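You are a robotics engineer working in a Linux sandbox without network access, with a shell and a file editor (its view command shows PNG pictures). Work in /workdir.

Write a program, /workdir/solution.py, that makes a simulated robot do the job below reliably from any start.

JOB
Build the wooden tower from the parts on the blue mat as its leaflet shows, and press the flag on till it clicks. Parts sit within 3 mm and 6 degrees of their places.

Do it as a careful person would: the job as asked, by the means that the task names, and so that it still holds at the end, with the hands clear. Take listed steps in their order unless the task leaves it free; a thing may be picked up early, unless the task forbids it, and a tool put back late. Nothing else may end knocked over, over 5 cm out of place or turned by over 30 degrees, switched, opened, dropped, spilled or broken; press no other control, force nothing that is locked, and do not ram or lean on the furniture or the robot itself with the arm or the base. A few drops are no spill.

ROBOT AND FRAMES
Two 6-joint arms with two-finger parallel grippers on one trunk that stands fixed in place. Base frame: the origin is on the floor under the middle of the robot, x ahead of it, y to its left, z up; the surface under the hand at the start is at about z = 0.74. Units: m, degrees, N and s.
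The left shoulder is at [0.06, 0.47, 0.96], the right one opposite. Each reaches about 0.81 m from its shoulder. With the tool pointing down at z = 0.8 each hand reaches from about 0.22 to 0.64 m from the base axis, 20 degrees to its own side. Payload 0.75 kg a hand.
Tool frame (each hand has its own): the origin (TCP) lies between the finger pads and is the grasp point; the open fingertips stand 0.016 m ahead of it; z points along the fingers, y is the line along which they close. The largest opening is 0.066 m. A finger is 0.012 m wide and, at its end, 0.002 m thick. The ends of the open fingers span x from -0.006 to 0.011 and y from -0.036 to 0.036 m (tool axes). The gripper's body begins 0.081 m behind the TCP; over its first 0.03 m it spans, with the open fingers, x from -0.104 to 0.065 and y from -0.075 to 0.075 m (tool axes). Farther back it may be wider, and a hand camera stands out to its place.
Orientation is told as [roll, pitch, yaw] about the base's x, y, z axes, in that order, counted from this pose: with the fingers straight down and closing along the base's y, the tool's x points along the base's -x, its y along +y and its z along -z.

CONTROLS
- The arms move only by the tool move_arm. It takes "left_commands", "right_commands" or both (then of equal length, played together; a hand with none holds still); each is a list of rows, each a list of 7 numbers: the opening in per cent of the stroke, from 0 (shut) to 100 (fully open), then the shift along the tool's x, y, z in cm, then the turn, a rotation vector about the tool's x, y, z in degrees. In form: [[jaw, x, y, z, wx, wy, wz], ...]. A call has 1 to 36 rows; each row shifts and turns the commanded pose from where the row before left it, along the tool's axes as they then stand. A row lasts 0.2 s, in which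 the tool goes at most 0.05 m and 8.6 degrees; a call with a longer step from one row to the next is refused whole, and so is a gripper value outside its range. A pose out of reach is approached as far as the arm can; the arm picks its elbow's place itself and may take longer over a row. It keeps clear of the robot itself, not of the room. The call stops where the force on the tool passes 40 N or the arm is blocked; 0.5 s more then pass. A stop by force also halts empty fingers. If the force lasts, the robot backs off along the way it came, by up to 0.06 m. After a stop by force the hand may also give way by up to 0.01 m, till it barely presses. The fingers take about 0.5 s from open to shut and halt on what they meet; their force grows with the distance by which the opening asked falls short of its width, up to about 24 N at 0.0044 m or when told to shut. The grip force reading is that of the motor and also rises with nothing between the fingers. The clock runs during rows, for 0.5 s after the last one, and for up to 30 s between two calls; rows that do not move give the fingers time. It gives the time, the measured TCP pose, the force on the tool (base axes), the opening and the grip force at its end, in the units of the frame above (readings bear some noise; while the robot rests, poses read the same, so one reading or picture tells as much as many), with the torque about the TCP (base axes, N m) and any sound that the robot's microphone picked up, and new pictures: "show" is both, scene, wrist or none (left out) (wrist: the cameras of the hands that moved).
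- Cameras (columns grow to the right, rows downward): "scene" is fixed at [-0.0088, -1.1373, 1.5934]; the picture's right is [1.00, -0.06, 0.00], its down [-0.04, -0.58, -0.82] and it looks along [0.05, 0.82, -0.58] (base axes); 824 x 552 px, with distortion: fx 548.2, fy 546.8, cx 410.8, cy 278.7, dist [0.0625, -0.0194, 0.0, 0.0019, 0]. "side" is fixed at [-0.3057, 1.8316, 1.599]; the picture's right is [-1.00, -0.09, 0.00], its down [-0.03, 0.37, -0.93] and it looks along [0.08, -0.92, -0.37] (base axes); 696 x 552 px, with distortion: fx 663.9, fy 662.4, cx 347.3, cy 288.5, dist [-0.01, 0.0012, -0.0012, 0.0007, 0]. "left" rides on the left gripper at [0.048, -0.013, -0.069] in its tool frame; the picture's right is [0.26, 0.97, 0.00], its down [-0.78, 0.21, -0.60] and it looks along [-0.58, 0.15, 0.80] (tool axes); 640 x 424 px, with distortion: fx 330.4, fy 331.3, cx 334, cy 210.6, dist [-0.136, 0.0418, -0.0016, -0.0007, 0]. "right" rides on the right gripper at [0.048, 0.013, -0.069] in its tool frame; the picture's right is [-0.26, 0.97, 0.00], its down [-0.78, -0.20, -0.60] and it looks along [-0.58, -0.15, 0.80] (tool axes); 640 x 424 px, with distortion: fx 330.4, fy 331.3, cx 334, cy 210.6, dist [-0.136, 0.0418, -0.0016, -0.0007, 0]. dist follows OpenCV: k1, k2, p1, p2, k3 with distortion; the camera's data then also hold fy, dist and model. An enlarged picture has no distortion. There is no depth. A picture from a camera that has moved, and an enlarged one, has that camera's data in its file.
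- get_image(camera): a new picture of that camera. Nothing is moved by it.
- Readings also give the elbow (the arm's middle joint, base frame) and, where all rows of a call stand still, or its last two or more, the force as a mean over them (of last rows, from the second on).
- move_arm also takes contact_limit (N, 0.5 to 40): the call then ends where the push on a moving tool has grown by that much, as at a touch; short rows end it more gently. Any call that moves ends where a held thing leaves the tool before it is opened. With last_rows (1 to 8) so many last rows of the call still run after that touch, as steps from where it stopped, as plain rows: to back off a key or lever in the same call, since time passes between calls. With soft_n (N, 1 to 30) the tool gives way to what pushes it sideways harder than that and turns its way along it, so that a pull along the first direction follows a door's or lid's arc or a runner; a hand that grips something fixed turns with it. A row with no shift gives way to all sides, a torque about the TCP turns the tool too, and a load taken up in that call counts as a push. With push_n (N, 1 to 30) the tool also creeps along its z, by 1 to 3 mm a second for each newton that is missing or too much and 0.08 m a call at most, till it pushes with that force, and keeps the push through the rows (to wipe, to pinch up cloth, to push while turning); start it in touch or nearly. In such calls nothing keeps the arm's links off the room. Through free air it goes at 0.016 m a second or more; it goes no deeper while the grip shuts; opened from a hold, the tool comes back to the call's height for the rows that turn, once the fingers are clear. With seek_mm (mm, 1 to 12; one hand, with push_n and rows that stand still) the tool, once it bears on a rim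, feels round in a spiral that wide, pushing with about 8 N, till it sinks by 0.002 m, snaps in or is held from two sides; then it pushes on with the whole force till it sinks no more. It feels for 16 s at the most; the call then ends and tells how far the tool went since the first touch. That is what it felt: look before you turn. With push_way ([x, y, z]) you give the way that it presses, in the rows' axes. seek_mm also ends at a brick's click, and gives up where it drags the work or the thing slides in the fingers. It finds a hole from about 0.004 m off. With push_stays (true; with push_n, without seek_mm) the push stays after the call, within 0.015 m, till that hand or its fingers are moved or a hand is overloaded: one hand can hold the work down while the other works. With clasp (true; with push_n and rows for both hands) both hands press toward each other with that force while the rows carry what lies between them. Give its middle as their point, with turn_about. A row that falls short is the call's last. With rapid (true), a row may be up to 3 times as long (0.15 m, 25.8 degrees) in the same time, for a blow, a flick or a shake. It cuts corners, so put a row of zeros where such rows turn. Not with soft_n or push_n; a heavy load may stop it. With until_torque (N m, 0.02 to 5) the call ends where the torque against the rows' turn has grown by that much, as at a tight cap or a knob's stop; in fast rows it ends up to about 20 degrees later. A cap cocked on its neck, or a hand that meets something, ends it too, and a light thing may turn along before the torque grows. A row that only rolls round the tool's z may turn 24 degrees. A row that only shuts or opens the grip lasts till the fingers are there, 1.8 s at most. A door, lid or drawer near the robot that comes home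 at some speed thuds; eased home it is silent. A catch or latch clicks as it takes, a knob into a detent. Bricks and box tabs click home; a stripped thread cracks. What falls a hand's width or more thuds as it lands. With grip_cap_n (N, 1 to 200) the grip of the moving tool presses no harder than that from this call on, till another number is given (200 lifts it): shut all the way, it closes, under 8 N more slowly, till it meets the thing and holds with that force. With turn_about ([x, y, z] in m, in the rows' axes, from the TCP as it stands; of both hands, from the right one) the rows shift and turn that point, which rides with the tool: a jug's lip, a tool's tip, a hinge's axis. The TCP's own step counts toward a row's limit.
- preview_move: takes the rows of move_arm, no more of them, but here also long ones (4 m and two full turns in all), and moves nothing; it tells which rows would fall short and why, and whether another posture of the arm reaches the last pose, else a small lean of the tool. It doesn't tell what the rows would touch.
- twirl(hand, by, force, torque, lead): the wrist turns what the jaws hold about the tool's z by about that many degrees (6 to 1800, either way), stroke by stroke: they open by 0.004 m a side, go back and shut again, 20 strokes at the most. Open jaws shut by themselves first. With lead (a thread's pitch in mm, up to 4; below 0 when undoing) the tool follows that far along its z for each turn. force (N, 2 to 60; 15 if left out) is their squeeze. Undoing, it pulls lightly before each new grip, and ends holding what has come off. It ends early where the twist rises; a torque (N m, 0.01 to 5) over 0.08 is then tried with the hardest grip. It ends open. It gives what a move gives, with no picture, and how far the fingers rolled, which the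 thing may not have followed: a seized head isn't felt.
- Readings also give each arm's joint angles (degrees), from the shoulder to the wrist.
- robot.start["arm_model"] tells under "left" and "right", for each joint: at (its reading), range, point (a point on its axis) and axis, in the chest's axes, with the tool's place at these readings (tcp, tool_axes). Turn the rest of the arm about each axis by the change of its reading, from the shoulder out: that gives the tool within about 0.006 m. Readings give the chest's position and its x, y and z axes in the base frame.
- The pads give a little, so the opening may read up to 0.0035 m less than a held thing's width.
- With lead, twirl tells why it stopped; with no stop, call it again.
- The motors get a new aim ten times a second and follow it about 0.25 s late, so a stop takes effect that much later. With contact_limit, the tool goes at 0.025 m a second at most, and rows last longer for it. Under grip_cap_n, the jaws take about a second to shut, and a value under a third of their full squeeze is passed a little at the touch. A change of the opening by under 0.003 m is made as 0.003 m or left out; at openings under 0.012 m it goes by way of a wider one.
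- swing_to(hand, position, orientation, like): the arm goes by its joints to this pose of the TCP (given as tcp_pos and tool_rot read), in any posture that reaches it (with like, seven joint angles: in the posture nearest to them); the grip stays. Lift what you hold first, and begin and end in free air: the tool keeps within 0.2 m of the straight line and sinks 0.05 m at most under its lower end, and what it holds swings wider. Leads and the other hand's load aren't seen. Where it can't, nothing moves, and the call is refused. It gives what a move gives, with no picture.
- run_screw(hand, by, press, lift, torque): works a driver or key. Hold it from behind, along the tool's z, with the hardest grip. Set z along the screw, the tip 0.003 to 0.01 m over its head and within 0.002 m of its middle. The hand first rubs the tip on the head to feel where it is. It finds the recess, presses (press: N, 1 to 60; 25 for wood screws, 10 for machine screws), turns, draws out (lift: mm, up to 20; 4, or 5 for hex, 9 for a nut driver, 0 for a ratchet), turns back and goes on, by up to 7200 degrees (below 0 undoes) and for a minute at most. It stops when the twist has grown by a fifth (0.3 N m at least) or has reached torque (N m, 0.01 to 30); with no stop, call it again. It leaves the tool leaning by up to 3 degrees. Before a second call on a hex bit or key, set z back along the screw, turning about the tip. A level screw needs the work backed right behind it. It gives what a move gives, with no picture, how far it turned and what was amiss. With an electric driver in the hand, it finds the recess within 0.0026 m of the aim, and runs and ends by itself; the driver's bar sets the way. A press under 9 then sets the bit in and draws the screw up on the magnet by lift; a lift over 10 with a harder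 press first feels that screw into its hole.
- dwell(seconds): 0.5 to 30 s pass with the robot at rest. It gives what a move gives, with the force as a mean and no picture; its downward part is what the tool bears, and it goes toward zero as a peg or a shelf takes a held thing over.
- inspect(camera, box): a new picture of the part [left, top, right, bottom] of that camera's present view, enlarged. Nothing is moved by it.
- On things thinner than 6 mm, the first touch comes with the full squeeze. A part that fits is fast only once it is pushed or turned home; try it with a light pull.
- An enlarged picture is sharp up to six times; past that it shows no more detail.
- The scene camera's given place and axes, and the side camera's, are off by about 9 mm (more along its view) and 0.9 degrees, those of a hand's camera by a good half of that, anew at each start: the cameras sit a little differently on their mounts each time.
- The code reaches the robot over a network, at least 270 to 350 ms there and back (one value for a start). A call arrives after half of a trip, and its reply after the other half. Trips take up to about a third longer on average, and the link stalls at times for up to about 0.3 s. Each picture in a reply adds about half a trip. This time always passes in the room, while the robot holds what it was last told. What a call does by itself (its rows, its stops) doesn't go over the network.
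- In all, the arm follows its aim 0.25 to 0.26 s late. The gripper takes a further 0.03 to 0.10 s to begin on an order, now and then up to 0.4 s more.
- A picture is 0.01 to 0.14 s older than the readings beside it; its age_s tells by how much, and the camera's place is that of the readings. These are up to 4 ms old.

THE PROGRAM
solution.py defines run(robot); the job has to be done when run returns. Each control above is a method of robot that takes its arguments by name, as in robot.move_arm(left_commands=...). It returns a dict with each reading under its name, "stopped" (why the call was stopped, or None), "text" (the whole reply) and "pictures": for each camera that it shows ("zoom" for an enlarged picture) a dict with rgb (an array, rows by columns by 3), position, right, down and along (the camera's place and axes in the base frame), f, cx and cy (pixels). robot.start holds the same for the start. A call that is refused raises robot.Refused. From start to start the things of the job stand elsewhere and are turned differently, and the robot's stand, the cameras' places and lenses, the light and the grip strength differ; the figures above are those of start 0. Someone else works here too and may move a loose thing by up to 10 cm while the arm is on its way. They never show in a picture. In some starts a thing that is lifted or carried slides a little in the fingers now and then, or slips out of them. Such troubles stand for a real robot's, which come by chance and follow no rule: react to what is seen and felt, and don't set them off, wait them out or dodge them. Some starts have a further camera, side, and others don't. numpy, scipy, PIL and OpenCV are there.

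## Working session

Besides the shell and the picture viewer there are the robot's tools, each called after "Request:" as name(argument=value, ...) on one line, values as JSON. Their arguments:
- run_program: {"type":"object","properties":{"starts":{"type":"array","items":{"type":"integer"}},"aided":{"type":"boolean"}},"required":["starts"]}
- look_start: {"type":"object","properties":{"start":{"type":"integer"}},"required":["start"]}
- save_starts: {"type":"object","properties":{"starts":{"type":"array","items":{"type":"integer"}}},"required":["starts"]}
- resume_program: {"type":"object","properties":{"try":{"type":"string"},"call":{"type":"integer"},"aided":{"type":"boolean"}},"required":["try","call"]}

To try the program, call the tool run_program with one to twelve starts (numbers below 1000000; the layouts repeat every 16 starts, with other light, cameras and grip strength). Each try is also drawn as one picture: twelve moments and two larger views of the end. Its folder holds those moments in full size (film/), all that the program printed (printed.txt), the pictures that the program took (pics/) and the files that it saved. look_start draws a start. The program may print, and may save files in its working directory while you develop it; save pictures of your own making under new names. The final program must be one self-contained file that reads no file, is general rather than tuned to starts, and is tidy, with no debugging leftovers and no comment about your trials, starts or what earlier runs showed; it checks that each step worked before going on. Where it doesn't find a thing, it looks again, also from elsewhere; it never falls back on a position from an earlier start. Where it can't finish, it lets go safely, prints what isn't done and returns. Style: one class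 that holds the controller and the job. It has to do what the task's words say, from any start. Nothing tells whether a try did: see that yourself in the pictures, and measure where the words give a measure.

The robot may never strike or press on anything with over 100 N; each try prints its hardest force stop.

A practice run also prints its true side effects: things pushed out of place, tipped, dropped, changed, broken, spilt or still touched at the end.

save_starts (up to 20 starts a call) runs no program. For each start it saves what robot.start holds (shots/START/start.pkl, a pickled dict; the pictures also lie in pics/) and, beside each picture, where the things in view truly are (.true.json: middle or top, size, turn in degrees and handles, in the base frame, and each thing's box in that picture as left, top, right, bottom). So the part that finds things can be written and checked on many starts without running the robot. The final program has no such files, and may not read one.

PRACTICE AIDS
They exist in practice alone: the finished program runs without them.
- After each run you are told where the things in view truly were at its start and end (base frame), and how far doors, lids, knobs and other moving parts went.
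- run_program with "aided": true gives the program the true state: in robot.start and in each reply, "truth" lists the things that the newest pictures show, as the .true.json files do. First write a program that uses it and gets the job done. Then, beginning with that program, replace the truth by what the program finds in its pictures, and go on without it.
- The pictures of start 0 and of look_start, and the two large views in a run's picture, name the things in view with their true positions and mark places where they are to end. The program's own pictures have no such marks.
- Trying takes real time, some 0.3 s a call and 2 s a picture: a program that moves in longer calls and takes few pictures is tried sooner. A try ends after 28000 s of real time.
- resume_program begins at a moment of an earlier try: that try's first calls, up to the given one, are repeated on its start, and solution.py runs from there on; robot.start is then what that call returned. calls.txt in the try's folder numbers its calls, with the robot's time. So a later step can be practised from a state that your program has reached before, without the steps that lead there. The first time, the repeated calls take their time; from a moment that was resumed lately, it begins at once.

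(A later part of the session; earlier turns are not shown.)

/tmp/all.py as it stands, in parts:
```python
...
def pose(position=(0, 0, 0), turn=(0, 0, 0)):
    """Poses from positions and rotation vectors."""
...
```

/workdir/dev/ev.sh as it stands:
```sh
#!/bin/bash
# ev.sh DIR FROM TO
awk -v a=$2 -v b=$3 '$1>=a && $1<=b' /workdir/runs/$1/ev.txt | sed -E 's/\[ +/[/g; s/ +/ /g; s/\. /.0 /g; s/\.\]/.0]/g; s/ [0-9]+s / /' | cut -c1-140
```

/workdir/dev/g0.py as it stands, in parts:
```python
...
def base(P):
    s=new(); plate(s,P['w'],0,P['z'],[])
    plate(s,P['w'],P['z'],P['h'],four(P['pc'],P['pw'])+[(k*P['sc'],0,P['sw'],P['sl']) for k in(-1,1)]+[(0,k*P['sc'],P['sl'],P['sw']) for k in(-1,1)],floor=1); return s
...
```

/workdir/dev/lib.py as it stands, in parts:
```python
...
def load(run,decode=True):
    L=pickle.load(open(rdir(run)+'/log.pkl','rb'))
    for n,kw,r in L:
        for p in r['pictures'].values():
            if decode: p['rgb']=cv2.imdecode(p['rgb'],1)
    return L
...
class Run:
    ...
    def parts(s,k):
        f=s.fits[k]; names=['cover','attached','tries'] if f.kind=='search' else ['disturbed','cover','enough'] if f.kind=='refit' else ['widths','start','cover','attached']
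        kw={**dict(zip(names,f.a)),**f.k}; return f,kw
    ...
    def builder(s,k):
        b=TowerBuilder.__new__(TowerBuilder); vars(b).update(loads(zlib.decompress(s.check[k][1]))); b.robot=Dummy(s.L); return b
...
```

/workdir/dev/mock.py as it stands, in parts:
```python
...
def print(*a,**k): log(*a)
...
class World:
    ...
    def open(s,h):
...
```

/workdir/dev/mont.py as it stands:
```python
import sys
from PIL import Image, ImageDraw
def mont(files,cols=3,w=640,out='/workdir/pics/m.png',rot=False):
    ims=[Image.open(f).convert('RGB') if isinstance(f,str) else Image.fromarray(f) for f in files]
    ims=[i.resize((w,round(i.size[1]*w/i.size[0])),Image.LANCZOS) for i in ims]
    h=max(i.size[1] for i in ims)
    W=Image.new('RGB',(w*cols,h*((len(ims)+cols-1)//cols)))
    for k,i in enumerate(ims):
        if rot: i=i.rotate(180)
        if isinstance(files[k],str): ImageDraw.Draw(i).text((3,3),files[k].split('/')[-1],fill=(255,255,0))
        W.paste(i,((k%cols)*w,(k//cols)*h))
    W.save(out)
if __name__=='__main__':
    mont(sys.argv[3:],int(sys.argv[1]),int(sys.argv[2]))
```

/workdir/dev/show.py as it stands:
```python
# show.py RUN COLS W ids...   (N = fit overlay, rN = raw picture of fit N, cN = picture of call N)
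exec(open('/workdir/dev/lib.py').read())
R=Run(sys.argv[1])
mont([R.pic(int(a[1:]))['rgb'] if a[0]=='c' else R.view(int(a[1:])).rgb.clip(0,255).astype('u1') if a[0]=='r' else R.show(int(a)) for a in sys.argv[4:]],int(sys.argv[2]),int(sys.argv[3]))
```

```bash
cd /workdir; cat > /tmp/t1.py <<'E'
exec(open('/workdir/dev/lib.py').read())
L=load('32.107',False)
for i,(n,kw,r) in enumerate(L[:190]):
    t=r.get('truth')
    if t:
        if i==0:
            for it in t: print(it['name'],it['centre'],it['size'],it['tilt'])
        s=[(it['name'][-8:],(np.array(it['centre'])*1000).round().astype(int).tolist(),it['tilt']) for it in t if it['size'][2]<0.07 and 0.33<it['centre'][0]<0.6 and 0.09<it['centre'][1]<0.2 and 'leg' in it['name']]
        if s and i>60: print(i,n,s)
E
python3 /tmp/t1.py | cut -c1-220
```

```text
tower base [0.546, -0.053, 0.747] [0.15, 0.15, 0.014] 0
large tower leg [0.636, 0.077, 0.773] [0.042, 0.042, 0.066] 0
large tower leg [0.624, 0.166, 0.773] [0.042, 0.042, 0.066] 0
large tower leg [0.491, 0.07, 0.773] [0.042, 0.042, 0.066] 0
large tower leg [0.561, 0.166, 0.773] [0.042, 0.042, 0.066] 0
tower arch [0.367, 0.243, 0.762] [0.054, 0.012, 0.043] 0
tower arch [0.623, 0.261, 0.762] [0.054, 0.012, 0.043] 0
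tower arch [0.339, 0.117, 0.762] [0.054, 0.012, 0.043] 0
tower arch [0.345, 0.178, 0.762] [0.054, 0.012, 0.043] 0
large tower deck [0.605, -0.24, 0.746] [0.1, 0.1, 0.012] 0
small tower leg [0.482, 0.196, 0.766] [0.026, 0.026, 0.052] 0
small tower leg [0.4, -0.044, 0.766] [0.026, 0.026, 0.052] 0
small tower leg [0.416, 0.184, 0.766] [0.026, 0.026, 0.052] 0
small tower leg [0.411, -0.159, 0.766] [0.026, 0.026, 0.052] 0
small tower deck [0.333, -0.312, 0.746] [0.058, 0.058, 0.012] 0
wide tower shaft [0.454, -0.254, 0.765] [0.034, 0.034, 0.05] 0
61 move_arm [('ower leg', [561, 166, 773], 0), ('ower leg', [482, 196, 766], 0), ('ower leg', [416, 184, 766], 0)]
62 inspect [('ower leg', [561, 166, 773], 0), ('ower leg', [482, 196, 766], 0), ('ower leg', [416, 184, 766], 0)]
63 inspect [('ower leg', [561, 166, 773], 0), ('ower leg', [482, 196, 766], 0), ('ower leg', [416, 184, 766], 0)]
64 inspect [('ower leg', [561, 166, 773], 0), ('ower leg', [482, 196, 766], 0), ('ower leg', [416, 184, 766], 0)]
65 inspect [('ower leg', [561, 166, 773], 0), ('ower leg', [482, 196, 766], 0), ('ower leg', [416, 184, 766], 0)]
66 inspect [('ower leg', [561, 166, 773], 0), ('ower leg', [482, 196, 766], 0), ('ower leg', [416, 184, 766], 0)]
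67 inspect [('ower leg', [561, 166, 773], 0), ('ower leg', [482, 196, 766], 0), ('ower leg', [416, 184, 766], 0)]
68 inspect [('ower leg', [561, 166, 773], 0), ('ower leg', [482, 196, 766], 0), ('ower leg', [416, 184, 766], 0)]
69 inspect [('ower leg', [561, 166, 773], 0), ('ower leg', [482, 196, 766], 0), ('ower leg', [416, 184, 766], 0)]
70 move_arm [('ower leg', [561, 166, 773], 0), ('ower leg', [482, 196, 766], 0), ('ower leg', [416, 184, 766], 0)]
71 inspect [('ower leg', [561, 166, 773], 0), ('ower leg', [482, 196, 766], 0), ('ower leg', [416, 184, 766], 0)]
72 move_arm [('ower leg', [561, 166, 773], 0), ('ower leg', [482, 196, 766], 0), ('ower leg', [416, 184, 766], 0)]
73 inspect [('ower leg', [561, 166, 773], 0), ('ower leg', [482, 196, 766], 0), ('ower leg', [416, 184, 766], 0)]
74 inspect [('ower leg', [561, 166, 773], 0), ('ower leg', [482, 196, 766], 0), ('ower leg', [416, 184, 766], 0)]
75 inspect [('ower leg', [561, 166, 773], 0), ('ower leg', [482, 196, 766], 0), ('ower leg', [416, 184, 766], 0)]
76 move_arm [('ower leg', [561, 166, 773], 0), ('ower leg', [482, 196, 766], 0), ('ower leg', [416, 184, 766], 0)]
77 inspect [('ower leg', [561, 166, 773], 0), ('ower leg', [482, 196, 766], 0), ('ower leg', [416, 184, 766], 0)]
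78 swing_to [('ower leg', [561, 166, 773], 0), ('ower leg', [482, 196, 766], 0), ('ower leg', [416, 184, 766], 0)]
79 move_arm [('ower leg', [561, 166, 773], 0), ('ower leg', [482, 196, 766], 0), ('ower leg', [416, 184, 766], 0)]
80 move_arm [('ower leg', [561, 166, 773], 0), ('ower leg', [482, 196, 766], 0), ('ower leg', [416, 184, 766], 0)]
81 inspect [('ower leg', [561, 166, 773], 0), ('ower leg', [482, 196, 766], 0), ('ower leg', [416, 184, 766], 0)]
82 move_arm [('ower leg', [561, 166, 773], 0), ('ower leg', [482, 196, 766], 0), ('ower leg', [416, 184, 766], 0)]
83 move_arm [('ower leg', [561, 166, 773], 0), ('ower leg', [482, 196, 766], 0), ('ower leg', [416, 184, 766], 0)]
84 move_arm [('ower leg', [561, 166, 773], 0), ('ower leg', [482, 196, 766], 0), ('ower leg', [416, 184, 766], 0)]
85 move_arm [('ower leg', [472, 139, 798], 0), ('ower leg', [561, 166, 773], 0), ('ower leg', [482, 196, 766], 0), ('ower leg', [416, 184, 766], 0)]
86 inspect [('ower leg', [472, 139, 798], 0), ('ower leg', [561, 166, 773], 0), ('ower leg', [482, 196, 766], 0), ('ower leg', [416, 184, 766], 0)]
87 move_arm [('ower leg', [473, 139, 782], 0), ('ower leg', [561, 166, 773], 0), ('ower leg', [482, 196, 766], 0), ('ower leg', [416, 184, 766], 0)]
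88 move_arm [('ower leg', [474, 139, 773], 1), ('ower leg', [561, 166, 773], 0), ('ower leg', [482, 196, 766], 0), ('ower leg', [416, 184, 766], 0)]
89 move_arm [('ower leg', [474, 139, 773], 0), ('ower leg', [561, 166, 773], 0), ('ower leg', [482, 196, 766], 0), ('ower leg', [416, 184, 766], 0)]
90 move_arm [('ower leg', [474, 139, 773], 0), ('ower leg', [561, 166, 773], 0), ('ower leg', [482, 196, 766], 0), ('ower leg', [416, 184, 766], 0)]
91 inspect [('ower leg', [474, 139, 773], 0), ('ower leg', [561, 166, 773], 0), ('ower leg', [482, 196, 766], 0), ('ower leg', [416, 184, 766], 0)]
92 swing_to [('ower leg', [474, 139, 773], 0), ('ower leg', [561, 166, 773], 0), ('ower leg', [482, 196, 766], 0), ('ower leg', [416, 184, 766], 0)]
93 move_arm [('ower leg', [474, 139, 773], 0), ('ower leg', [561, 166, 773], 0), ('ower leg', [482, 196, 766], 0), ('ower leg', [416, 184, 766], 0)]
94 inspect [('ower leg', [474, 139, 773], 0), ('ower leg', [561, 166, 773], 0), ('ower leg', [482, 196, 766], 0), ('ower leg', [416, 184, 766], 0)]
95 move_arm [('ower leg', [474, 139, 773], 0), ('ower leg', [561, 166, 773], 0), ('ower leg', [482, 196, 766], 0), ('ower leg', [416, 184, 766], 0)]
96 inspect [('ower leg', [474, 139, 773], 0), ('ower leg', [561, 166, 773], 0), ('ower leg', [482, 196, 766], 0), ('ower leg', [416, 184, 766], 0)]
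97 move_arm [('ower leg', [474, 139, 773], 0), ('ower leg', [561, 166, 773], 0), ('ower leg', [482, 196, 766], 0), ('ower leg', [416, 184, 766], 0)]
98 move_arm [('ower leg', [474, 139, 773], 0), ('ower leg', [561, 166, 773], 0), ('ower leg', [482, 196, 766], 0), ('ower leg', [416, 184, 766], 0)]
99 move_arm [('ower leg', [474, 139, 773], 0), ('ower leg', [561, 166, 773], 0), ('ower leg', [482, 196, 766], 0), ('ower leg', [416, 184, 766], 0)]
100 move_arm [('ower leg', [474, 139, 773], 0), ('ower leg', [561, 166, 773], 0), ('ower leg', [482, 196, 766], 0), ('ower leg', [416, 184, 766], 0)]
101 move_arm [('ower leg', [474, 139, 773], 0), ('ower leg', [561, 166, 773], 0), ('ower leg', [482, 196, 766], 0), ('ower leg', [416, 184, 766], 0)]
102 inspect [('ower leg', [474, 139, 773], 0), ('ower leg', [561, 166, 773], 0), ('ower leg', [482, 196, 766], 0), ('ower leg', [416, 184, 766], 0)]
103 move_arm [('ower leg', [474, 139, 773], 0), ('ower leg', [561, 166, 773], 0), ('ower leg', [482, 196, 766], 0), ('ower leg', [416, 184, 766], 0)]
104 move_arm [('ower leg', [474, 139, 773], 0), ('ower leg', [561, 166, 773], 0), ('ower leg', [482, 196, 766], 0), ('ower leg', [416, 184, 766], 0)]
105 move_arm [('ower leg', [474, 139, 773], 0), ('ower leg', [561, 166, 773], 0), ('ower leg', [482, 196, 766], 0), ('ower leg', [416, 184, 766], 0)]
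106 move_arm [('ower leg', [474, 139, 773], 0), ('ower leg', [561, 166, 773], 0), ('ower leg', [482, 196, 766], 0), ('ower leg', [416, 184, 766], 0)]
107 inspect [('ower leg', [474, 139, 773], 0), ('ower leg', [561, 166, 773], 0), ('ower leg', [482, 196, 766], 0), ('ower leg', [416, 184, 766], 0)]
108 swing_to [('ower leg', [474, 139, 773], 0), ('ower leg', [561, 166, 773], 0), ('ower leg', [482, 196, 766], 0), ('ower leg', [416, 184, 766], 0)]
109 move_arm [('ower leg', [474, 139, 773], 0), ('ower leg', [561, 166, 773], 0), ('ower leg', [482, 196, 766], 0), ('ower leg', [416, 184, 766], 0)]
110 move_arm [('ower leg', [474, 139, 773], 0), ('ower leg', [561, 166, 773], 0), ('ower leg', [482, 196, 766], 0), ('ower leg', [416, 184, 766], 0)]
111 inspect [('ower leg', [474, 139, 773], 0), ('ower leg', [561, 166, 773], 0), ('ower leg', [482, 196, 766], 0), ('ower leg', [416, 184, 766], 0)]
112 move_arm [('ower leg', [474, 139, 773], 0), ('ower leg', [561, 166, 773], 0), ('ower leg', [482, 196, 766], 0), ('ower leg', [416, 184, 766], 0)]
113 inspect [('ower leg', [474, 139, 773], 0), ('ower leg', [561, 166, 773], 0), ('ower leg', [482, 196, 766], 0), ('ower leg', [416, 184, 766], 0)]
114 move_arm [('ower leg', [474, 139, 773], 0), ('ower leg', [561, 166, 773], 0), ('ower leg', [482, 196, 766], 0), ('ower leg', [416, 184, 766], 0)]
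115 move_arm [('ower leg', [474, 139, 773], 0), ('ower leg', [561, 166, 773], 0), ('ower leg', [482, 196, 766], 0), ('ower leg', [416, 184, 766], 0)]
116 move_arm [('ower leg', [474, 139, 773], 0), ('ower leg', [561, 166, 773], 0), ('ower leg', [482, 196, 766], 0), ('ower leg', [416, 184, 766], 0)]
117 move_arm [('ower leg', [474, 139, 773], 0), ('ower leg', [561, 166, 773], 0), ('ower leg', [482, 196, 766], 0), ('ower leg', [416, 184, 766], 0)]
118 move_arm [('ower leg', [474, 139, 773], 0), ('ower leg', [561, 166, 773], 0), ('ower leg', [482, 196, 766], 0), ('ower leg', [416, 184, 766], 0)]
119 inspect [('ower leg', [474, 139, 773], 0), ('ower leg', [561, 166, 773], 0), ('ower leg', [482, 196, 766], 0), ('ower leg', [416, 184, 766], 0)]
120 move_arm [('ower leg', [474, 139, 773], 0), ('ower leg', [561, 166, 773], 0), ('ower leg', [482, 196, 766], 0), ('ower leg', [416, 184, 766], 0)]
121 move_arm [('ower leg', [474, 139, 773], 0), ('ower leg', [561, 166, 773], 0), ('ower leg', [482, 196, 766], 0), ('ower leg', [416, 184, 766], 0)]
122 move_arm [('ower leg', [474, 139, 773], 0), ('ower leg', [561, 166, 773], 0), ('ower leg', [482, 196, 766], 0), ('ower leg', [416, 184, 766], 0)]
123 move_arm [('ower leg', [474, 139, 773], 0), ('ower leg', [561, 166, 773], 0), ('ower leg', [482, 196, 766], 0), ('ower leg', [416, 184, 766], 0)]
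124 inspect [('ower leg', [474, 139, 773], 0), ('ower leg', [561, 166, 773], 0), ('ower leg', [482, 196, 766], 0), ('ower leg', [416, 184, 766], 0)]
125 swing_to [('ower leg', [474, 139, 773], 0), ('ower leg', [561, 166, 773], 0), ('ower leg', [482, 196, 766], 0), ('ower leg', [416, 184, 766], 0)]
126 move_arm [('ower leg', [474, 139, 773], 0), ('ower leg', [561, 166, 773], 0), ('ower leg', [482, 196, 766], 0), ('ower leg', [416, 184, 766], 0)]
127 move_arm [('ower leg', [407, 108, 773], 0), ('ower leg', [561, 166, 773], 0), ('ower leg', [482, 196, 766], 0), ('ower leg', [416, 184, 766], 0)]
128 inspect [('ower leg', [407, 108, 773], 0), ('ower leg', [561, 166, 773], 0), ('ower leg', [482, 196, 766], 0), ('ower leg', [416, 184, 766], 0)]
129 move_arm [('ower leg', [407, 108, 773], 0), ('ower leg', [561, 166, 773], 0), ('ower leg', [482, 196, 766], 0), ('ower leg', [416, 184, 766], 0)]
130 inspect [('ower leg', [407, 108, 773], 0), ('ower leg', [561, 166, 773], 0), ('ower leg', [482, 196, 766], 0), ('ower leg', [416, 184, 766], 0)]
131 move_arm [('ower leg', [407, 108, 773], 0), ('ower leg', [561, 166, 773], 0), ('ower leg', [482, 196, 766], 0), ('ower leg', [416, 184, 766], 0)]
132 move_arm [('ower leg', [407, 108, 773], 0), ('ower leg', [561, 166, 773], 0), ('ower leg', [482, 196, 766], 0), ('ower leg', [416, 184, 766], 0)]
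133 move_arm [('ower leg', [407, 108, 773], 0), ('ower leg', [561, 166, 773], 0), ('ower leg', [482, 196, 766], 0), ('ower leg', [416, 184, 766], 0)]
134 move_arm [('ower leg', [392, 146, 756], 80), ('ower leg', [561, 166, 773], 0), ('ower leg', [482, 196, 766], 0), ('ower leg', [416, 184, 766], 0)]
135 inspect [('ower leg', [392, 146, 756], 80), ('ower leg', [561, 166, 773], 0), ('ower leg', [482, 196, 766], 0), ('ower leg', [416, 184, 766], 0)]
136 move_arm [('ower leg', [394, 145, 756], 80), ('ower leg', [561, 166, 773], 0), ('ower leg', [482, 196, 766], 0), ('ower leg', [416, 184, 766], 0)]
137 move_arm [('ower leg', [397, 142, 756], 80), ('ower leg', [561, 166, 773], 0), ('ower leg', [482, 196, 766], 0), ('ower leg', [416, 184, 766], 0)]
138 swing_to [('ower leg', [397, 142, 756], 80), ('ower leg', [561, 166, 773], 0), ('ower leg', [482, 196, 766], 0), ('ower leg', [416, 184, 766], 0)]
139 move_arm [('ower leg', [397, 142, 756], 80), ('ower leg', [561, 166, 773], 0), ('ower leg', [482, 196, 766], 0), ('ower leg', [416, 184, 766], 0)]
140 move_arm [('ower leg', [393, 124, 756], 80), ('ower leg', [561, 166, 773], 0), ('ower leg', [482, 196, 766], 0), ('ower leg', [416, 184, 766], 0)]
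141 inspect [('ower leg', [393, 124, 756], 80), ('ower leg', [561, 166, 773], 0), ('ower leg', [482, 196, 766], 0), ('ower leg', [416, 184, 766], 0)]
142 move_arm [('ower leg', [393, 124, 756], 80), ('ower leg', [561, 166, 773], 0), ('ower leg', [482, 196, 766], 0), ('ower leg', [416, 184, 766], 0)]
143 move_arm [('ower leg', [393, 124, 756], 80), ('ower leg', [561, 166, 773], 0), ('ower leg', [482, 196, 766], 0), ('ower leg', [416, 184, 766], 0)]
144 move_arm [('ower leg', [393, 124, 756], 80), ('ower leg', [561, 166, 773], 0), ('ower leg', [482, 196, 766], 0), ('ower leg', [416, 184, 766], 0)]
145 move_arm [('ower leg', [393, 124, 756], 80), ('ower leg', [561, 166, 773], 0), ('ower leg', [482, 196, 766], 0), ('ower leg', [416, 184, 766], 0)]
146 inspect [('ower leg', [393, 124, 756], 80), ('ower leg', [561, 166, 773], 0), ('ower leg', [482, 196, 766], 0), ('ower leg', [416, 184, 766], 0)]
147 swing_to [('ower leg', [393, 124, 756], 80), ('ower leg', [561, 166, 773], 0), ('ower leg', [482, 196, 766], 0), ('ower leg', [416, 184, 766], 0)]
148 move_arm [('ower leg', [393, 124, 756], 80), ('ower leg', [561, 166, 773], 0), ('ower leg', [482, 196, 766], 0), ('ower leg', [416, 184, 766], 0)]
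149 move_arm [('ower leg', [393, 124, 756], 80), ('ower leg', [561, 166, 773], 0), ('ower leg', [482, 196, 766], 0), ('ower leg', [416, 184, 766], 0)]
150 inspect [('ower leg', [393, 124, 756], 80), ('ower leg', [561, 166, 773], 0), ('ower leg', [482, 196, 766], 0), ('ower leg', [416, 184, 766], 0)]
151 move_arm [('ower leg', [393, 124, 756], 80), ('ower leg', [561, 166, 773], 0), ('ower leg', [482, 196, 766], 0), ('ower leg', [416, 184, 766], 0)]
152 move_arm [('ower leg', [393, 124, 756], 80), ('ower leg', [561, 166, 773], 0), ('ower leg', [482, 196, 766], 0), ('ower leg', [416, 184, 766], 0)]
153 move_arm [('ower leg', [393, 124, 756], 80), ('ower leg', [561, 166, 773], 0), ('ower leg', [482, 196, 766], 0), ('ower leg', [416, 184, 766], 0)]
154 move_arm [('ower leg', [393, 124, 756], 80), ('ower leg', [561, 166, 773], 0), ('ower leg', [482, 196, 766], 0), ('ower leg', [416, 184, 766], 0)]
155 move_arm [('ower leg', [393, 124, 756], 80), ('ower leg', [561, 166, 773], 0), ('ower leg', [482, 196, 766], 0), ('ower leg', [416, 184, 766], 0)]
156 move_arm [('ower leg', [417, 153, 756], 80), ('ower leg', [561, 166, 773], 0), ('ower leg', [482, 196, 766], 0), ('ower leg', [421, 190, 766], 0)]
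157 inspect [('ower leg', [417, 153, 756], 80), ('ower leg', [561, 166, 773], 0), ('ower leg', [482, 196, 766], 0), ('ower leg', [421, 190, 766], 0)]
158 move_arm [('ower leg', [424, 155, 756], 80), ('ower leg', [561, 166, 773], 0), ('ower leg', [482, 196, 766], 0), ('ower leg', [423, 193, 766], 0)]
159 move_arm [('ower leg', [429, 157, 756], 80), ('ower leg', [561, 166, 773], 0), ('ower leg', [482, 196, 766], 0), ('ower leg', [426, 197, 766], 0)]
160 move_arm [('ower leg', [433, 156, 756], 80), ('ower leg', [561, 166, 773], 0), ('ower leg', [482, 196, 766], 0), ('ower leg', [426, 197, 766], 0)]
161 move_arm [('ower leg', [433, 156, 756], 80), ('ower leg', [561, 166, 773], 0), ('ower leg', [482, 196, 766], 0), ('ower leg', [426, 197, 766], 0)]
162 inspect [('ower leg', [433, 156, 756], 80), ('ower leg', [561, 166, 773], 0), ('ower leg', [482, 196, 766], 0), ('ower leg', [426, 197, 766], 0)]
163 swing_to [('ower leg', [433, 156, 756], 80), ('ower leg', [561, 166, 773], 0), ('ower leg', [482, 196, 766], 0), ('ower leg', [426, 197, 766], 0)]
164 move_arm [('ower leg', [433, 156, 756], 80), ('ower leg', [561, 166, 773], 0), ('ower leg', [482, 196, 766], 0), ('ower leg', [426, 197, 766], 0)]
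165 move_arm [('ower leg', [433, 156, 756], 80), ('ower leg', [561, 166, 773], 0), ('ower leg', [482, 196, 766], 0), ('ower leg', [426, 197, 766], 0)]
166 inspect [('ower leg', [433, 156, 756], 80), ('ower leg', [561, 166, 773], 0), ('ower leg', [482, 196, 766], 0), ('ower leg', [426, 197, 766], 0)]
167 move_arm [('ower leg', [433, 156, 756], 80), ('ower leg', [561, 166, 773], 0), ('ower leg', [482, 196, 766], 0), ('ower leg', [426, 197, 766], 0)]
168 move_arm [('ower leg', [433, 156, 756], 80), ('ower leg', [561, 166, 773], 0), ('ower leg', [482, 196, 766], 0), ('ower leg', [426, 197, 766], 0)]
169 move_arm [('ower leg', [433, 156, 756], 80), ('ower leg', [561, 166, 773], 0), ('ower leg', [482, 196, 766], 0), ('ower leg', [426, 197, 766], 0)]
170 move_arm [('ower leg', [433, 156, 756], 80), ('ower leg', [561, 166, 773], 0), ('ower leg', [482, 196, 766], 0), ('ower leg', [426, 197, 766], 0)]
171 move_arm [('ower leg', [433, 156, 756], 80), ('ower leg', [561, 166, 773], 0), ('ower leg', [482, 196, 766], 0), ('ower leg', [426, 197, 766], 0)]
172 move_arm [('ower leg', [433, 156, 756], 80), ('ower leg', [561, 166, 773], 0), ('ower leg', [482, 196, 766], 0), ('ower leg', [426, 197, 766], 0)]
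173 move_arm [('ower leg', [433, 156, 756], 80), ('ower leg', [561, 166, 773], 0), ('ower leg', [482, 196, 766], 0), ('ower leg', [426, 197, 766], 0)]
174 move_arm [('ower leg', [433, 156, 756], 80), ('ower leg', [561, 166, 773], 0), ('ower leg', [482, 196, 766], 0), ('ower leg', [426, 197, 766], 0)]
175 inspect [('ower leg', [433, 156, 756], 80), ('ower leg', [561, 166, 773], 0), ('ower leg', [482, 196, 766], 0), ('ower leg', [426, 197, 766], 0)]
176 swing_to [('ower leg', [433, 156, 756], 80), ('ower leg', [561, 166, 773], 0), ('ower leg', [482, 196, 766], 0), ('ower leg', [426, 197, 766], 0)]
177 move_arm [('ower leg', [433, 156, 756], 80), ('ower leg', [561, 166, 773], 0), ('ower leg', [482, 196, 766], 0), ('ower leg', [426, 197, 766], 0)]
178 move_arm [('ower leg', [433, 156, 756], 80), ('ower leg', [561, 166, 773], 0), ('ower leg', [482, 196, 766], 0), ('ower leg', [426, 197, 766], 0)]
179 inspect [('ower leg', [433, 156, 756], 80), ('ower leg', [561, 166, 773], 0), ('ower leg', [482, 196, 766], 0), ('ower leg', [426, 197, 766], 0)]
180 move_arm [('ower leg', [433, 156, 756], 80), ('ower leg', [561, 166, 773], 0), ('ower leg', [482, 196, 766], 0), ('ower leg', [426, 197, 766], 0)]
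181 inspect [('ower leg', [433, 156, 756], 80), ('ower leg', [561, 166, 773], 0), ('ower leg', [482, 196, 766], 0), ('ower leg', [426, 197, 766], 0)]
182 inspect [('ower leg', [433, 156, 756], 80), ('ower leg', [561, 166, 773], 0), ('ower leg', [482, 196, 766], 0), ('ower leg', [426, 197, 766], 0)]
183 inspect [('ower leg', [433, 156, 756], 80), ('ower leg', [561, 166, 773], 0), ('ower leg', [482, 196, 766], 0), ('ower leg', [426, 197, 766], 0)]
184 inspect [('ower leg', [433, 156, 756], 80), ('ower leg', [561, 166, 773], 0), ('ower leg', [482, 196, 766], 0), ('ower leg', [426, 197, 766], 0)]
185 swing_to [('ower leg', [433, 156, 756], 80), ('ower leg', [561, 166, 773], 0), ('ower leg', [482, 196, 766], 0), ('ower leg', [426, 197, 766], 0)]
186 move_arm [('ower leg', [433, 156, 756], 80), ('ower leg', [561, 166, 773], 0), ('ower leg', [482, 196, 766], 0), ('ower leg', [426, 197, 766], 0)]
187 inspect [('ower leg', [433, 156, 756], 80), ('ower leg', [561, 166, 773], 0), ('ower leg', [482, 196, 766], 0), ('ower leg', [426, 197, 766], 0)]
188 move_arm [('ower leg', [433, 156, 756], 80), ('ower leg', [561, 166, 773], 0), ('ower leg', [482, 196, 766], 0), ('ower leg', [426, 197, 766], 0)]
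189 inspect [('ower leg', [433, 156, 756], 80), ('ower leg', [561, 166, 773], 0), ('ower leg', [482, 196, 766], 0), ('ower leg', [426, 197, 766], 0)]
```

```bash
cd /workdir; grep -n "airspace\|clutter" src/*.py; grep -n -A14 "^def height_map\|^def intrusion" src/d_plan.py; grep -n -B1 -A22 "def face" src/f_look.py; grep -n -A14 "def map_mat" src/*.py
```

```text
src/e_ctrl.py:73:        self.blue, self.clutter = np.zeros(MAP_SIZE, bool), np.full(MAP_SIZE, TABLE, "f4")
src/e_ctrl.py:114:    def airspace(self):
src/e_ctrl.py:116:        return np.maximum(height_map(self.bodies(), TABLE, 18), self.clutter)
src/e_ctrl.py:230:        levels, heights, routes = np.array([self.tool(arm)[2, 3], tool[2, 3]]), self.airspace(), []
src/f_look.py:35:        arm.jaw, heights, joints = FULL_OPENING, self.airspace(), self.joints(arm, tools)
src/h_plan.py:10:        self.clutter = (TABLE + np.minimum(1.3 * away, np.where(x > mat[:, 0].max(), 250, 130))).astype("f4")
src/h_plan.py:39:            nearness = intrusion(room.soft, points).clip(0, 10) / 5 + intrusion(self.clutter, points).clip(0) / 12
135:def height_map(bodies, floor, margin):
136-    """The height of what stands on each square millimetre, with all bodies grown by the margin."""
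137-    heights = np.full(MAP_SIZE, floor, "f4")
138-    heights[:TRUNK_FRONT - MAP_CORNER[0]] = TRUNK_TOP
139-    for shape, at in bodies:
140-        for solid, planes in zip(shape.solids, shape.planes @ inv(at)):
141-            rows, columns = (slice(max(c.min() - int(margin) - 1, 0), c.max() + int(margin) + 2)
142-                             for c in cells(apply(at, solid)))
143-            patch, corner = heights[rows, columns], MAP_CORNER + [rows.start, columns.start] + 0.5
144-            x, y = np.indices(patch.shape)[..., None] + corner[:, None, None, None]
145-            upward = planes[:, 2] > -1e-6
146-            rise = np.where(upward, planes[:, 2] + 2e-6, planes[:, 2])
147-            levels = (margin - planes[:, 3] - x * planes[:, 0] - y * planes[:, 1]) / rise
148-            top = levels[..., upward].min(2)
149-            np.maximum(patch, top * (top > levels[..., ~upward].max(2)), out=patch)
--
153:def intrusion(heights, points):
154-    """How far the deepest of a set of points lies under the heights."""
155-    return (heights[cells(points)] - points[..., 2]).max(-1)
156-
157-
158-def on_table(view, mask):
159-    """A mask of a picture as a map of the table."""
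160-    spots = grid(*(corner + np.arange(size) for corner, size in zip(MAP_CORNER, MAP_SIZE)), [TABLE])
161-    pixels = project(view, spots)[0].astype("f4").reshape(*MAP_SIZE, 2)
162-    return cv2.remap(mask.astype(np.uint8), pixels, None, cv2.INTER_NEAREST) > 0
163-
164-
165-def outline(points):
166-    """The map's cells in the convex hull of the points."""
167-    hull = cv2.convexHull(np.transpose(cells(points)[::-1]).astype(np.int32).copy())
24-
25:    def face(self, arm, target, distance, yaw=0, tilt=0):
26-        """Turns the camera to the target, with the tool as near to the wished yaw and tilt as can be.
27-
28-        Tells whether there was a free place in reach for that.
29-        """
30-        yaws, tilts, sides = grid(np.arange(-90, 91, 15), np.arange(-20, 46, 5), np.arange(-30, 31, 10)).T * DEG
31-        ahead = apply(arm.mount, distance * SIGHT_LINE[None])[0]
32-        tools = pose(target) @ spin(Z, yaws) @ spin(Y, -tilts) @ spin(X, sides) @ POINTING_DOWN @ pose(-ahead)
33-        miss = rotvec(tools @ inv(spin(Z, yaw) @ spin(Y, -tilt) @ POINTING_DOWN))
34-        tools = tools[varied(np.linalg.norm(miss * [20, 20, 8], axis=1), self.setbacks).argsort()]
35-        arm.jaw, heights, joints = FULL_OPENING, self.airspace(), self.joints(arm, tools)
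36-        for tool, q, slack in zip(tools, joints, joint_room(joints)):
37-            if slack > 4 * DEG and intrusion(heights, arm_points(arm.hand, q + arm.error, self.carried(arm))) < 0:
38-                self.travel(arm, tool)
39-                return True
40-        return False
41-
42-    # ------------------------------------------------------------ calibrating
43-
44-    def find_mount(self, arm, pictures):
45-        """Finds where the camera sits on the hand, from the fingers in its pictures."""
46-        given, camera = self.robot.start["pictures"][arm.hand], np.eye(4)
47-        camera[:3] = np.c_[given["right"], given["down"], given["along"], np.array(given["position"]) * 1000]
src/h_plan.py:4:    def map_mat(self):
src/h_plan.py-5-        """Outlines the mat. Off it, and away from the parts, other things may stand: the farther, the taller."""
src/h_plan.py-6-        _, labels, sizes, _ = cv2.connectedComponentsWithStats(self.blue.astype(np.uint8))
src/h_plan.py-7-        mat = np.argwhere(labels == 1 + sizes[1:, cv2.CC_STAT_AREA].argmax()) + MAP_CORNER
src/h_plan.py-8-        self.mat, x = outline(mat), MAP_CORNER[0] + np.arange(MAP_SIZE[0])[:, None]
src/h_plan.py-9-        away = distance_from(self.mat | (height_map(self.bodies(), 0, 15) > 0) | (x < mat[:, 0].min()))
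src/h_plan.py-10-        self.clutter = (TABLE + np.minimum(1.3 * away, np.where(x > mat[:, 0].max(), 250, 130))).astype("f4")
src/h_plan.py-11-
src/h_plan.py-12-    def room(self, but, margin):
src/h_plan.py-13-        """Height maps of what the hand must keep off by the margin, and of what it had better keep off."""
src/h_plan.py-14-        loose, tower = [(part.shape, part.pose) for part in self.loose(but)], self.tower(but)
src/h_plan.py-15-        hard = np.maximum(height_map(loose, TABLE + margin - 1, margin + 1.5), height_map(tower, 0, margin))
src/h_plan.py-16-        return Record(hard=hard, soft=height_map(loose + tower, TABLE, 8))
src/h_plan.py-17-
src/h_plan.py-18-    def outward(self, name, at):
```

```bash
cd /workdir; cat runs/032_start111/printed.txt; grep -n "TEST\|RAISE\|CHECKPOINT\|audit\|find_missing" runs/032_start111/ev.txt | tail -14 | cut -c1-150
```

```text
TEST DROP small leg aside 5 high 8 call 485
Setback: dropped
Stopped: a small leg is nowhere to be seen
Not in the tower: small leg, small deck, wide shaft, middle shaft, narrow shaft, cabin, dome, flag
real 6551 s, 747 calls
383:385 897s CHECKPOINT 19 built 9 missing []
384:385 897s audit
388:391 924s CHECKPOINT 20 built 9 missing []
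414:411 977s CHECKPOINT 21 built 10 missing []
438:429 1014s CHECKPOINT 22 built 11 missing []
478:462 1085s CHECKPOINT 23 built 12 missing []
494:475 1112s CHECKPOINT 24 built 12 missing []
510:487 1142s  RAISE RuntimeError('dropped')
511:487 1142s CHECKPOINT 25 built 12 missing ['small leg']
512:487 1142s find_missing
516:580 1665s CHECKPOINT 26 built 12 missing ['small leg']
517:580 1665s audit
522:586 1697s CHECKPOINT 27 built 12 missing ['small leg']
523:586 1697s find_missing
```

```bash
cd /workdir; dev/ev.sh 032_start111 483 600 | head -30; sed -n 488,506p runs/032_start111/calls.txt | tr '\n' ';'; python3 dev/show.py 32.111 4 330 c490 c493 c496 c499 c502 c505 c583 c586 2>&1 | tail -3; grep -n -A42 "^def candidates" src/c_vision.py; grep -n -A10 "^def wooden\|^def overlap" src/*.py
```

```text
484 #200 check_held refit small leg sc 0.80 seen 0.97 [0.5 -0.0 -0.2 -0.5 0.1 -0.1]
484 #201 sight search base sc 0.74 seen 0.60 [0.4 0.5 -0.4 0.4 0.3 0.3]
484 #202 sight search large deck sc 0.80 seen 0.62 [0.3 -0.2 -0.3 0.1 0.1 0.1]
484 -> [334.3 -30.6 814.3] y-1.5
486 anchor left
487 -> 
487 RAISE RuntimeError('dropped')
487 CHECKPOINT 25 built 12 missing ['small leg']
487 find_missing
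502 #204 review search narrow shaft sc 0.80 seen 1.00 [2.1 -3.0 1.0 -0.2 0.1 0.3]
544 #205 review search narrow shaft sc 0.81 seen 1.00 [-1.3 1.2 -0.1 -0.1 -0.3 -0.5]
547 #206 review search narrow shaft sc 0.80 seen 1.00 [0.1 -1.1 0.1 -0.5 0.1 0.1]
580 CHECKPOINT 26 built 12 missing ['small leg']
580 audit
583 #207 examine search base sc 0.72 seen 0.97 [-0.7 0.6 -1.3 0.4 0.5 -0.3]
586 #221 examine search base sc 0.66 seen 0.98 [-0.9 -1.2 0.3 0.3 0.6 -0.1]
586 #234 examine refit small leg sc 0.54 seen 0.92 [-0.2 -0.0 -0.2 -0.3 0.0 -0.4]
586 LEAN lal [0.3 -0.1] ara [-0.2 0.2] lad [0.9 -0.6] sml [0.6 -0.6]
586 CHECKPOINT 27 built 12 missing ['small leg']
586 find_missing
593 #235 review search narrow shaft sc 0.81 seen 0.78 [0.3 -0.0 0.2 1.0 0.0 0.5]
488 1149.0 s move_arm;489 1154.8 s move_arm;490 1155.2 s inspect;491 1165.8 s move_arm;492 1166.2 s inspect;493 1179.6 s move_arm;494 1180.0 s inspect;495 1193.0 s move_arm;496 1193.3 s inspect;497 1199.3 s move_arm;498 1199.7 s inspect;499 1203.4 s inspect;500 1208.9 s move_arm;501 1209.2 s inspect;502 1209.8 s inspect;503 1217.2 s move_arm;504 1222.8 s move_arm;505 1223.1 s inspect;506 1234.5 s move_arm;          ~~~~~^^^^^^^^^^^^
  File "<string>", line 39, in pic
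IndexError: list index out of range
249:def candidates(view, shape, rests, middle, reach, level, count):
250-    """The likeliest poses of a shape that rests within reach of the middle; level gives the height below it."""
251-    scale = pixels_per_mm(view, middle)
252-    pitch = max(3.6 / scale, shape.radius / 20, 1.5)
253-    spots = grid(*[np.arange(-reach, reach, pitch)] * 2, [0]) + middle
254-    spots[:, 2] = level(spots)
255-    spots = spots[in_picture(view, project(view, spots + shape.centre[2] * Z)[0], 12)]
256-    span = span_of(shape, np.eye(4))
257-    turns = [spin(Z, yaw) @ rest for rest in rests for yaw in (
258-        np.arange(0, 2 * np.pi / len(shape.alike), 2 * pitch / span) if rest[2, 2] > 0.99 else
259-        np.arange(0, 2 * np.pi, 2 * pitch / shape.radius))]
260-    tiles = np.round((spots - middle) / 150) @ [100, 1, 0]
261-    best, which, found = np.zeros(len(spots)), np.zeros(len(spots), int), []
262-    for inside in (tiles == tile for tile in np.unique(tiles)):
263-        centre, slack = spots[inside].mean(0), int(pitch * scale) | 1
264-        scores = [rate(view, edge_points(view, [(shape, pose(centre) @ turn)]), spots[inside] - centre, slack)
265-                  for turn in turns]
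266-        best[inside], which[inside] = np.max(scores, 0), np.argmax(scores, 0)
267-    while len(found) < count and best.any():
268-        k = best.argmax()
269-        found.append(pose(spots[k]) @ turns[which[k]])
270-        best[np.linalg.norm(spots - spots[k], axis=1) < 0.5 * span] = 0
271-    return found
272-
273-
src/c_vision.py:237:def wooden(view, shape, at):
src/c_vision.py-238-    """Whether a fair share of a body has the colour of wood, or of brass."""
src/c_vision.py-239-    red, green, blue = view.rgb[silhouette(view, [(shape, at)]) > 0].T
src/c_vision.py-240-    return np.mean((red > 1.08 * green) & (green > 1.08 * blue)) > 0.25
src/c_vision.py-241-
src/c_vision.py-242-
src/c_vision.py:243:def overlap(one, other):
src/c_vision.py-244-    """Whether two parts share too much room for both to be there."""
src/c_vision.py-245-    return any(within(a.shape, apply(inv(a.pose) @ b.pose, b.shape.points), 0.8).mean() > 0.15
src/c_vision.py-246-               for a, b in ((one, other), (other, one)))
src/c_vision.py-247-
src/c_vision.py-248-
src/c_vision.py-249-def candidates(view, shape, rests, middle, reach, level, count):
src/c_vision.py-250-    """The likeliest poses of a shape that rests within reach of the middle; level gives the height below it."""
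src/c_vision.py-251-    scale = pixels_per_mm(view, middle)
src/c_vision.py-252-    pitch = max(3.6 / scale, shape.radius / 20, 1.5)
src/c_vision.py-253-    spots = grid(*[np.arange(-reach, reach, pitch)] * 2, [0]) + middle
```

```bash
cd /workdir; python3 dev/show.py 32.111 4 330 c490 c492 c494 c496 c498 c499 c501 c586 2>&1 | tail -3; grep -n -A14 "^def fit\|^def search" src/c_vision.py | head -80
```

```text
136:def fit(view, shape, guess, spread, widths=(3, 2, 1.4, 1, 1), start=None, cover=(), attached=()):
137-    """Lays a shape's edges, and those of the bodies attached to it, onto the picture's.
138-
139-    The result holds the pose, the share of the visible edges that were found (score),
140-    the share of its near side that is visible (seen) and the weight of the evidence (information).
141-    """
142-    at, prior = guess if start is None else start, np.diag(np.asarray(spread, float) ** -2)
143-    for width in widths:
144-        bodies = [(shape, at)] + [(s, at @ t) for s, t in attached]
145-        edges = edge_points(view, bodies, view.cover + list(cover))
146-        if len(edges.points) < 8:
147-            return Record(pose=at, score=0.0, seen=0, information=0 * prior)
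148-        offers = edge_offers(view, edges, 3 * width)
149-        slope = np.c_[edges.slope, np.cross(edges.points - centre_of(shape, at), edges.slope)]
150-        pull, step = prior @ offset(at, guess, shape.centre), np.zeros(6)
--
190:def search(view, shape, guess, spread, cover=(), attached=(), tries=3):
191-    """Like fit, for a guess that may be too far off for the nearest edges to be the right ones."""
192-    scale = pixels_per_mm(view, centre_of(shape, guess))
193-    pitch = np.clip(max(spread[:3]) / 3, 3 / scale, 10 / scale)
194-
195-    def around(deviations, step):
196-        steps = grid(*(np.arange(-n, n + 1) for n in (2.5 * np.array(deviations) / step).astype(int))) * step
197-        steps = steps[np.linalg.norm(steps / deviations, axis=1) < 2.8]
198-        return steps, 0.005 * ((steps / deviations) ** 2).sum(1)
199-
200-    (shifts, shift_cost), found = around(spread[:3], pitch), []
201-    edges = edge_points(view, [(shape, guess)] + [(s, guess @ t) for s, t in attached], list(cover))
202-    for turn, turn_cost in zip(*around(spread[3:], max(2 * pitch / shape.radius, max(spread[3:]) / 4))):
203-        at = nudge(guess, np.r_[0, 0, 0, turn], shape.centre)
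204-        scores = rate(view, edges, shifts, int(np.ceil(pitch * scale / 2) * 2 - 1), at @ inv(guess)) - shift_cost
```

View /workdir/pics/m.png

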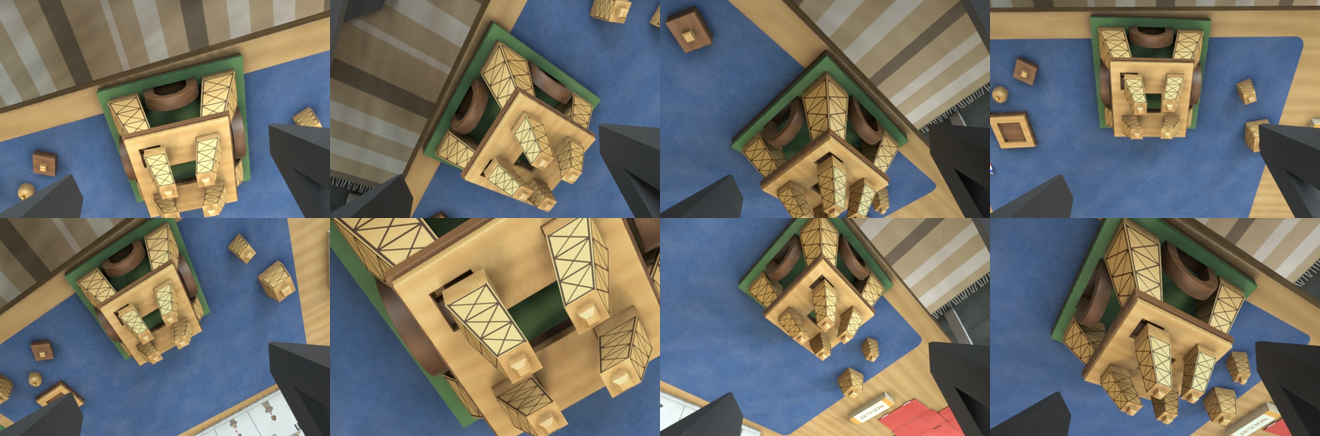

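```bash
cd /workdir; cat > /tmp/t2.py <<'E'
exec(open('/workdir/dev/lib.py').read())
R=Run('32.111')
for k,f in enumerate(R.fits):
    if 487<f.i<750 and f.ctx=='identify': print(k,f.i,SHID[id(f.shape)],'%.2f %.2f'%(f.r.score,f.r.seen),f.guess[:3,3].round(),f.r.pose[:3,3].round(),'%.0f'%np.degrees(np.arccos(f.r.pose[2,2])))
b=R.builder(25); print(b.base.pose.round(2), b.lost_at, [(p.name,p.shape.radius) for p in b.parts[7:10]])
E
python3 /tmp/t2.py | head -30; grep -n -B2 -A22 "^def fit" src/c_vision.py | tail -14;  sed -n 158,172p src/c_vision.py
```

```text
203 499 small leg 0.45 1.00 [313. -19. 862.] [318. -20. 857.] 6
236 598 small leg 0.49 1.00 [316. -19. 861.] [318. -23. 859.] 8
241 677 small leg 0.43 0.56 [ 760. -212.  753.] [ 760. -213.  753.] 108
243 691 small leg 0.40 1.00 [343. -39. 910.] [343. -39. 908.] 141
245 706 small leg 0.31 0.67 [467. 276. 756.] [465. 280. 761.] 108
246 709 small leg 0.33 1.00 [489. 276. 784.] [488. 278. 784.] 161
247 709 small leg 0.34 1.00 [490. 266. 782.] [491. 268. 776.] 158
248 709 small leg 0.33 1.00 [478. 276. 787.] [480. 278. 783.] 143
249 709 small leg 0.29 1.00 [498. 265. 784.] [498. 266. 782.] 154
250 714 small leg 0.53 0.51 [709. -69. 777.] [711. -71. 774.] 127
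251 714 small leg 0.52 0.75 [717. -81. 767.] [718. -82. 763.] 129
252 714 small leg 0.53 0.67 [718. -75. 767.] [721. -77. 763.] 130
253 714 small leg 0.53 0.66 [707. -69. 779.] [710. -71. 775.] 133
254 714 small leg 0.49 0.85 [708. -70. 778.] [710. -71. 774.] 133
255 714 small leg 0.43 0.81 [708. -70. 777.] [708. -71. 776.] 128
256 714 small leg 0.49 0.79 [739. -89. 744.] [738. -90. 745.] 36
257 715 small leg 0.55 0.73 [ 762. -108.  744.] [ 762. -109.  741.] 38
258 715 small leg 0.47 0.59 [730. -86. 779.] [728. -86. 778.] 133
259 715 small leg 0.54 0.68 [716. -79. 765.] [716. -80. 765.] 97
260 715 small leg 0.52 0.66 [721. -77. 764.] [721. -78. 762.] 100
261 715 small leg 0.49 0.61 [740. -92. 764.] [739. -93. 762.] 102
262 716 small leg 0.48 0.63 [745. -96. 763.] [743. -96. 761.] 125
263 728 small leg 0.32 1.00 [ 250. -443.  775.] [ 255. -444.  770.] 167
264 729 small leg 0.31 1.00 [ 249. -406.  777.] [ 250. -406.  783.] 169
265 734 small leg 0.26 1.00 [ 539. -321.  770.] [ 537. -324.  768.] 111
266 739 small leg 0.50 1.00 [710. -74. 772.] [711. -73. 769.] 110
267 739 small leg 0.48 1.00 [720. -97. 766.] [716. -97. 767.] 109
268 739 small leg 0.45 1.00 [710. -80. 768.] [711. -79. 771.] 107
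269 739 small leg 0.47 1.00 [710. -73. 772.] [709. -73. 771.] 106
270 739 small leg 0.39 1.00 [708. -79. 774.] [711. -80. 768.] 123
145-        edges = edge_points(view, bodies, view.cover + list(cover))
146-        if len(edges.points) < 8:
147-            return Record(pose=at, score=0.0, seen=0, information=0 * prior)
148-        offers = edge_offers(view, edges, 3 * width)
149-        slope = np.c_[edges.slope, np.cross(edges.points - centre_of(shape, at), edges.slope)]
150-        pull, step = prior @ offset(at, guess, shape.centre), np.zeros(6)
151-        for _ in range(5):
152-            offsets, belief = agree(*offers, slope @ step, width)
153-            weighted = slope.T * belief * edges.weight * 0.4 / width ** 2
154-            step = np.linalg.solve(weighted @ slope + prior, weighted @ offsets + pull)
155-        at = nudge(at, step, shape.centre)
156-    score = np.average(agree(*offers, slope @ step, 1.0)[1], weights=edges.weight)
157-    showing = ~hidden(edge_points(view, bodies).points, view.eye, bodies)
158-    return Record(pose=at, score=score, seen=len(slope) / showing.sum(), information=weighted @ slope)
    return Record(pose=at, score=score, seen=len(slope) / showing.sum(), information=weighted @ slope)


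def edge_likeness(view, slack):
    """For eight directions, how much each pixel looks like lying within slack of such an edge."""
    if ("likeness", slack) not in view.filtered:
        gx, gy, _ = derivatives(view, 1.2)
        covered = cv2.dilate(silhouette(view, view.cover), np.ones((9, 9))) > 0
        layers = []
        for a, b in zip(np.cos(np.arange(8) * np.pi / 8).tolist(), np.sin(np.arange(8) * np.pi / 8).tolist()):
            edge = (np.linalg.norm(gx * a + gy * b, axis=2) - 2 * np.linalg.norm(gy * a - gx * b, axis=2)).clip(0) ** 2
            edge = cv2.dilate(edge / (edge + 0.03 ** 2), cv2.getStructuringElement(cv2.MORPH_ELLIPSE, (slack | 1,) * 2))
            layers.append(np.where(covered, 0.2, cv2.GaussianBlur(edge, (0, 0), slack / 2.5)))
        view.filtered["likeness", slack] = np.pad(layers, ((0, 0), (1, 1), (1, 1)), constant_values=0.2)
    return view.filtered["likeness", slack]
```

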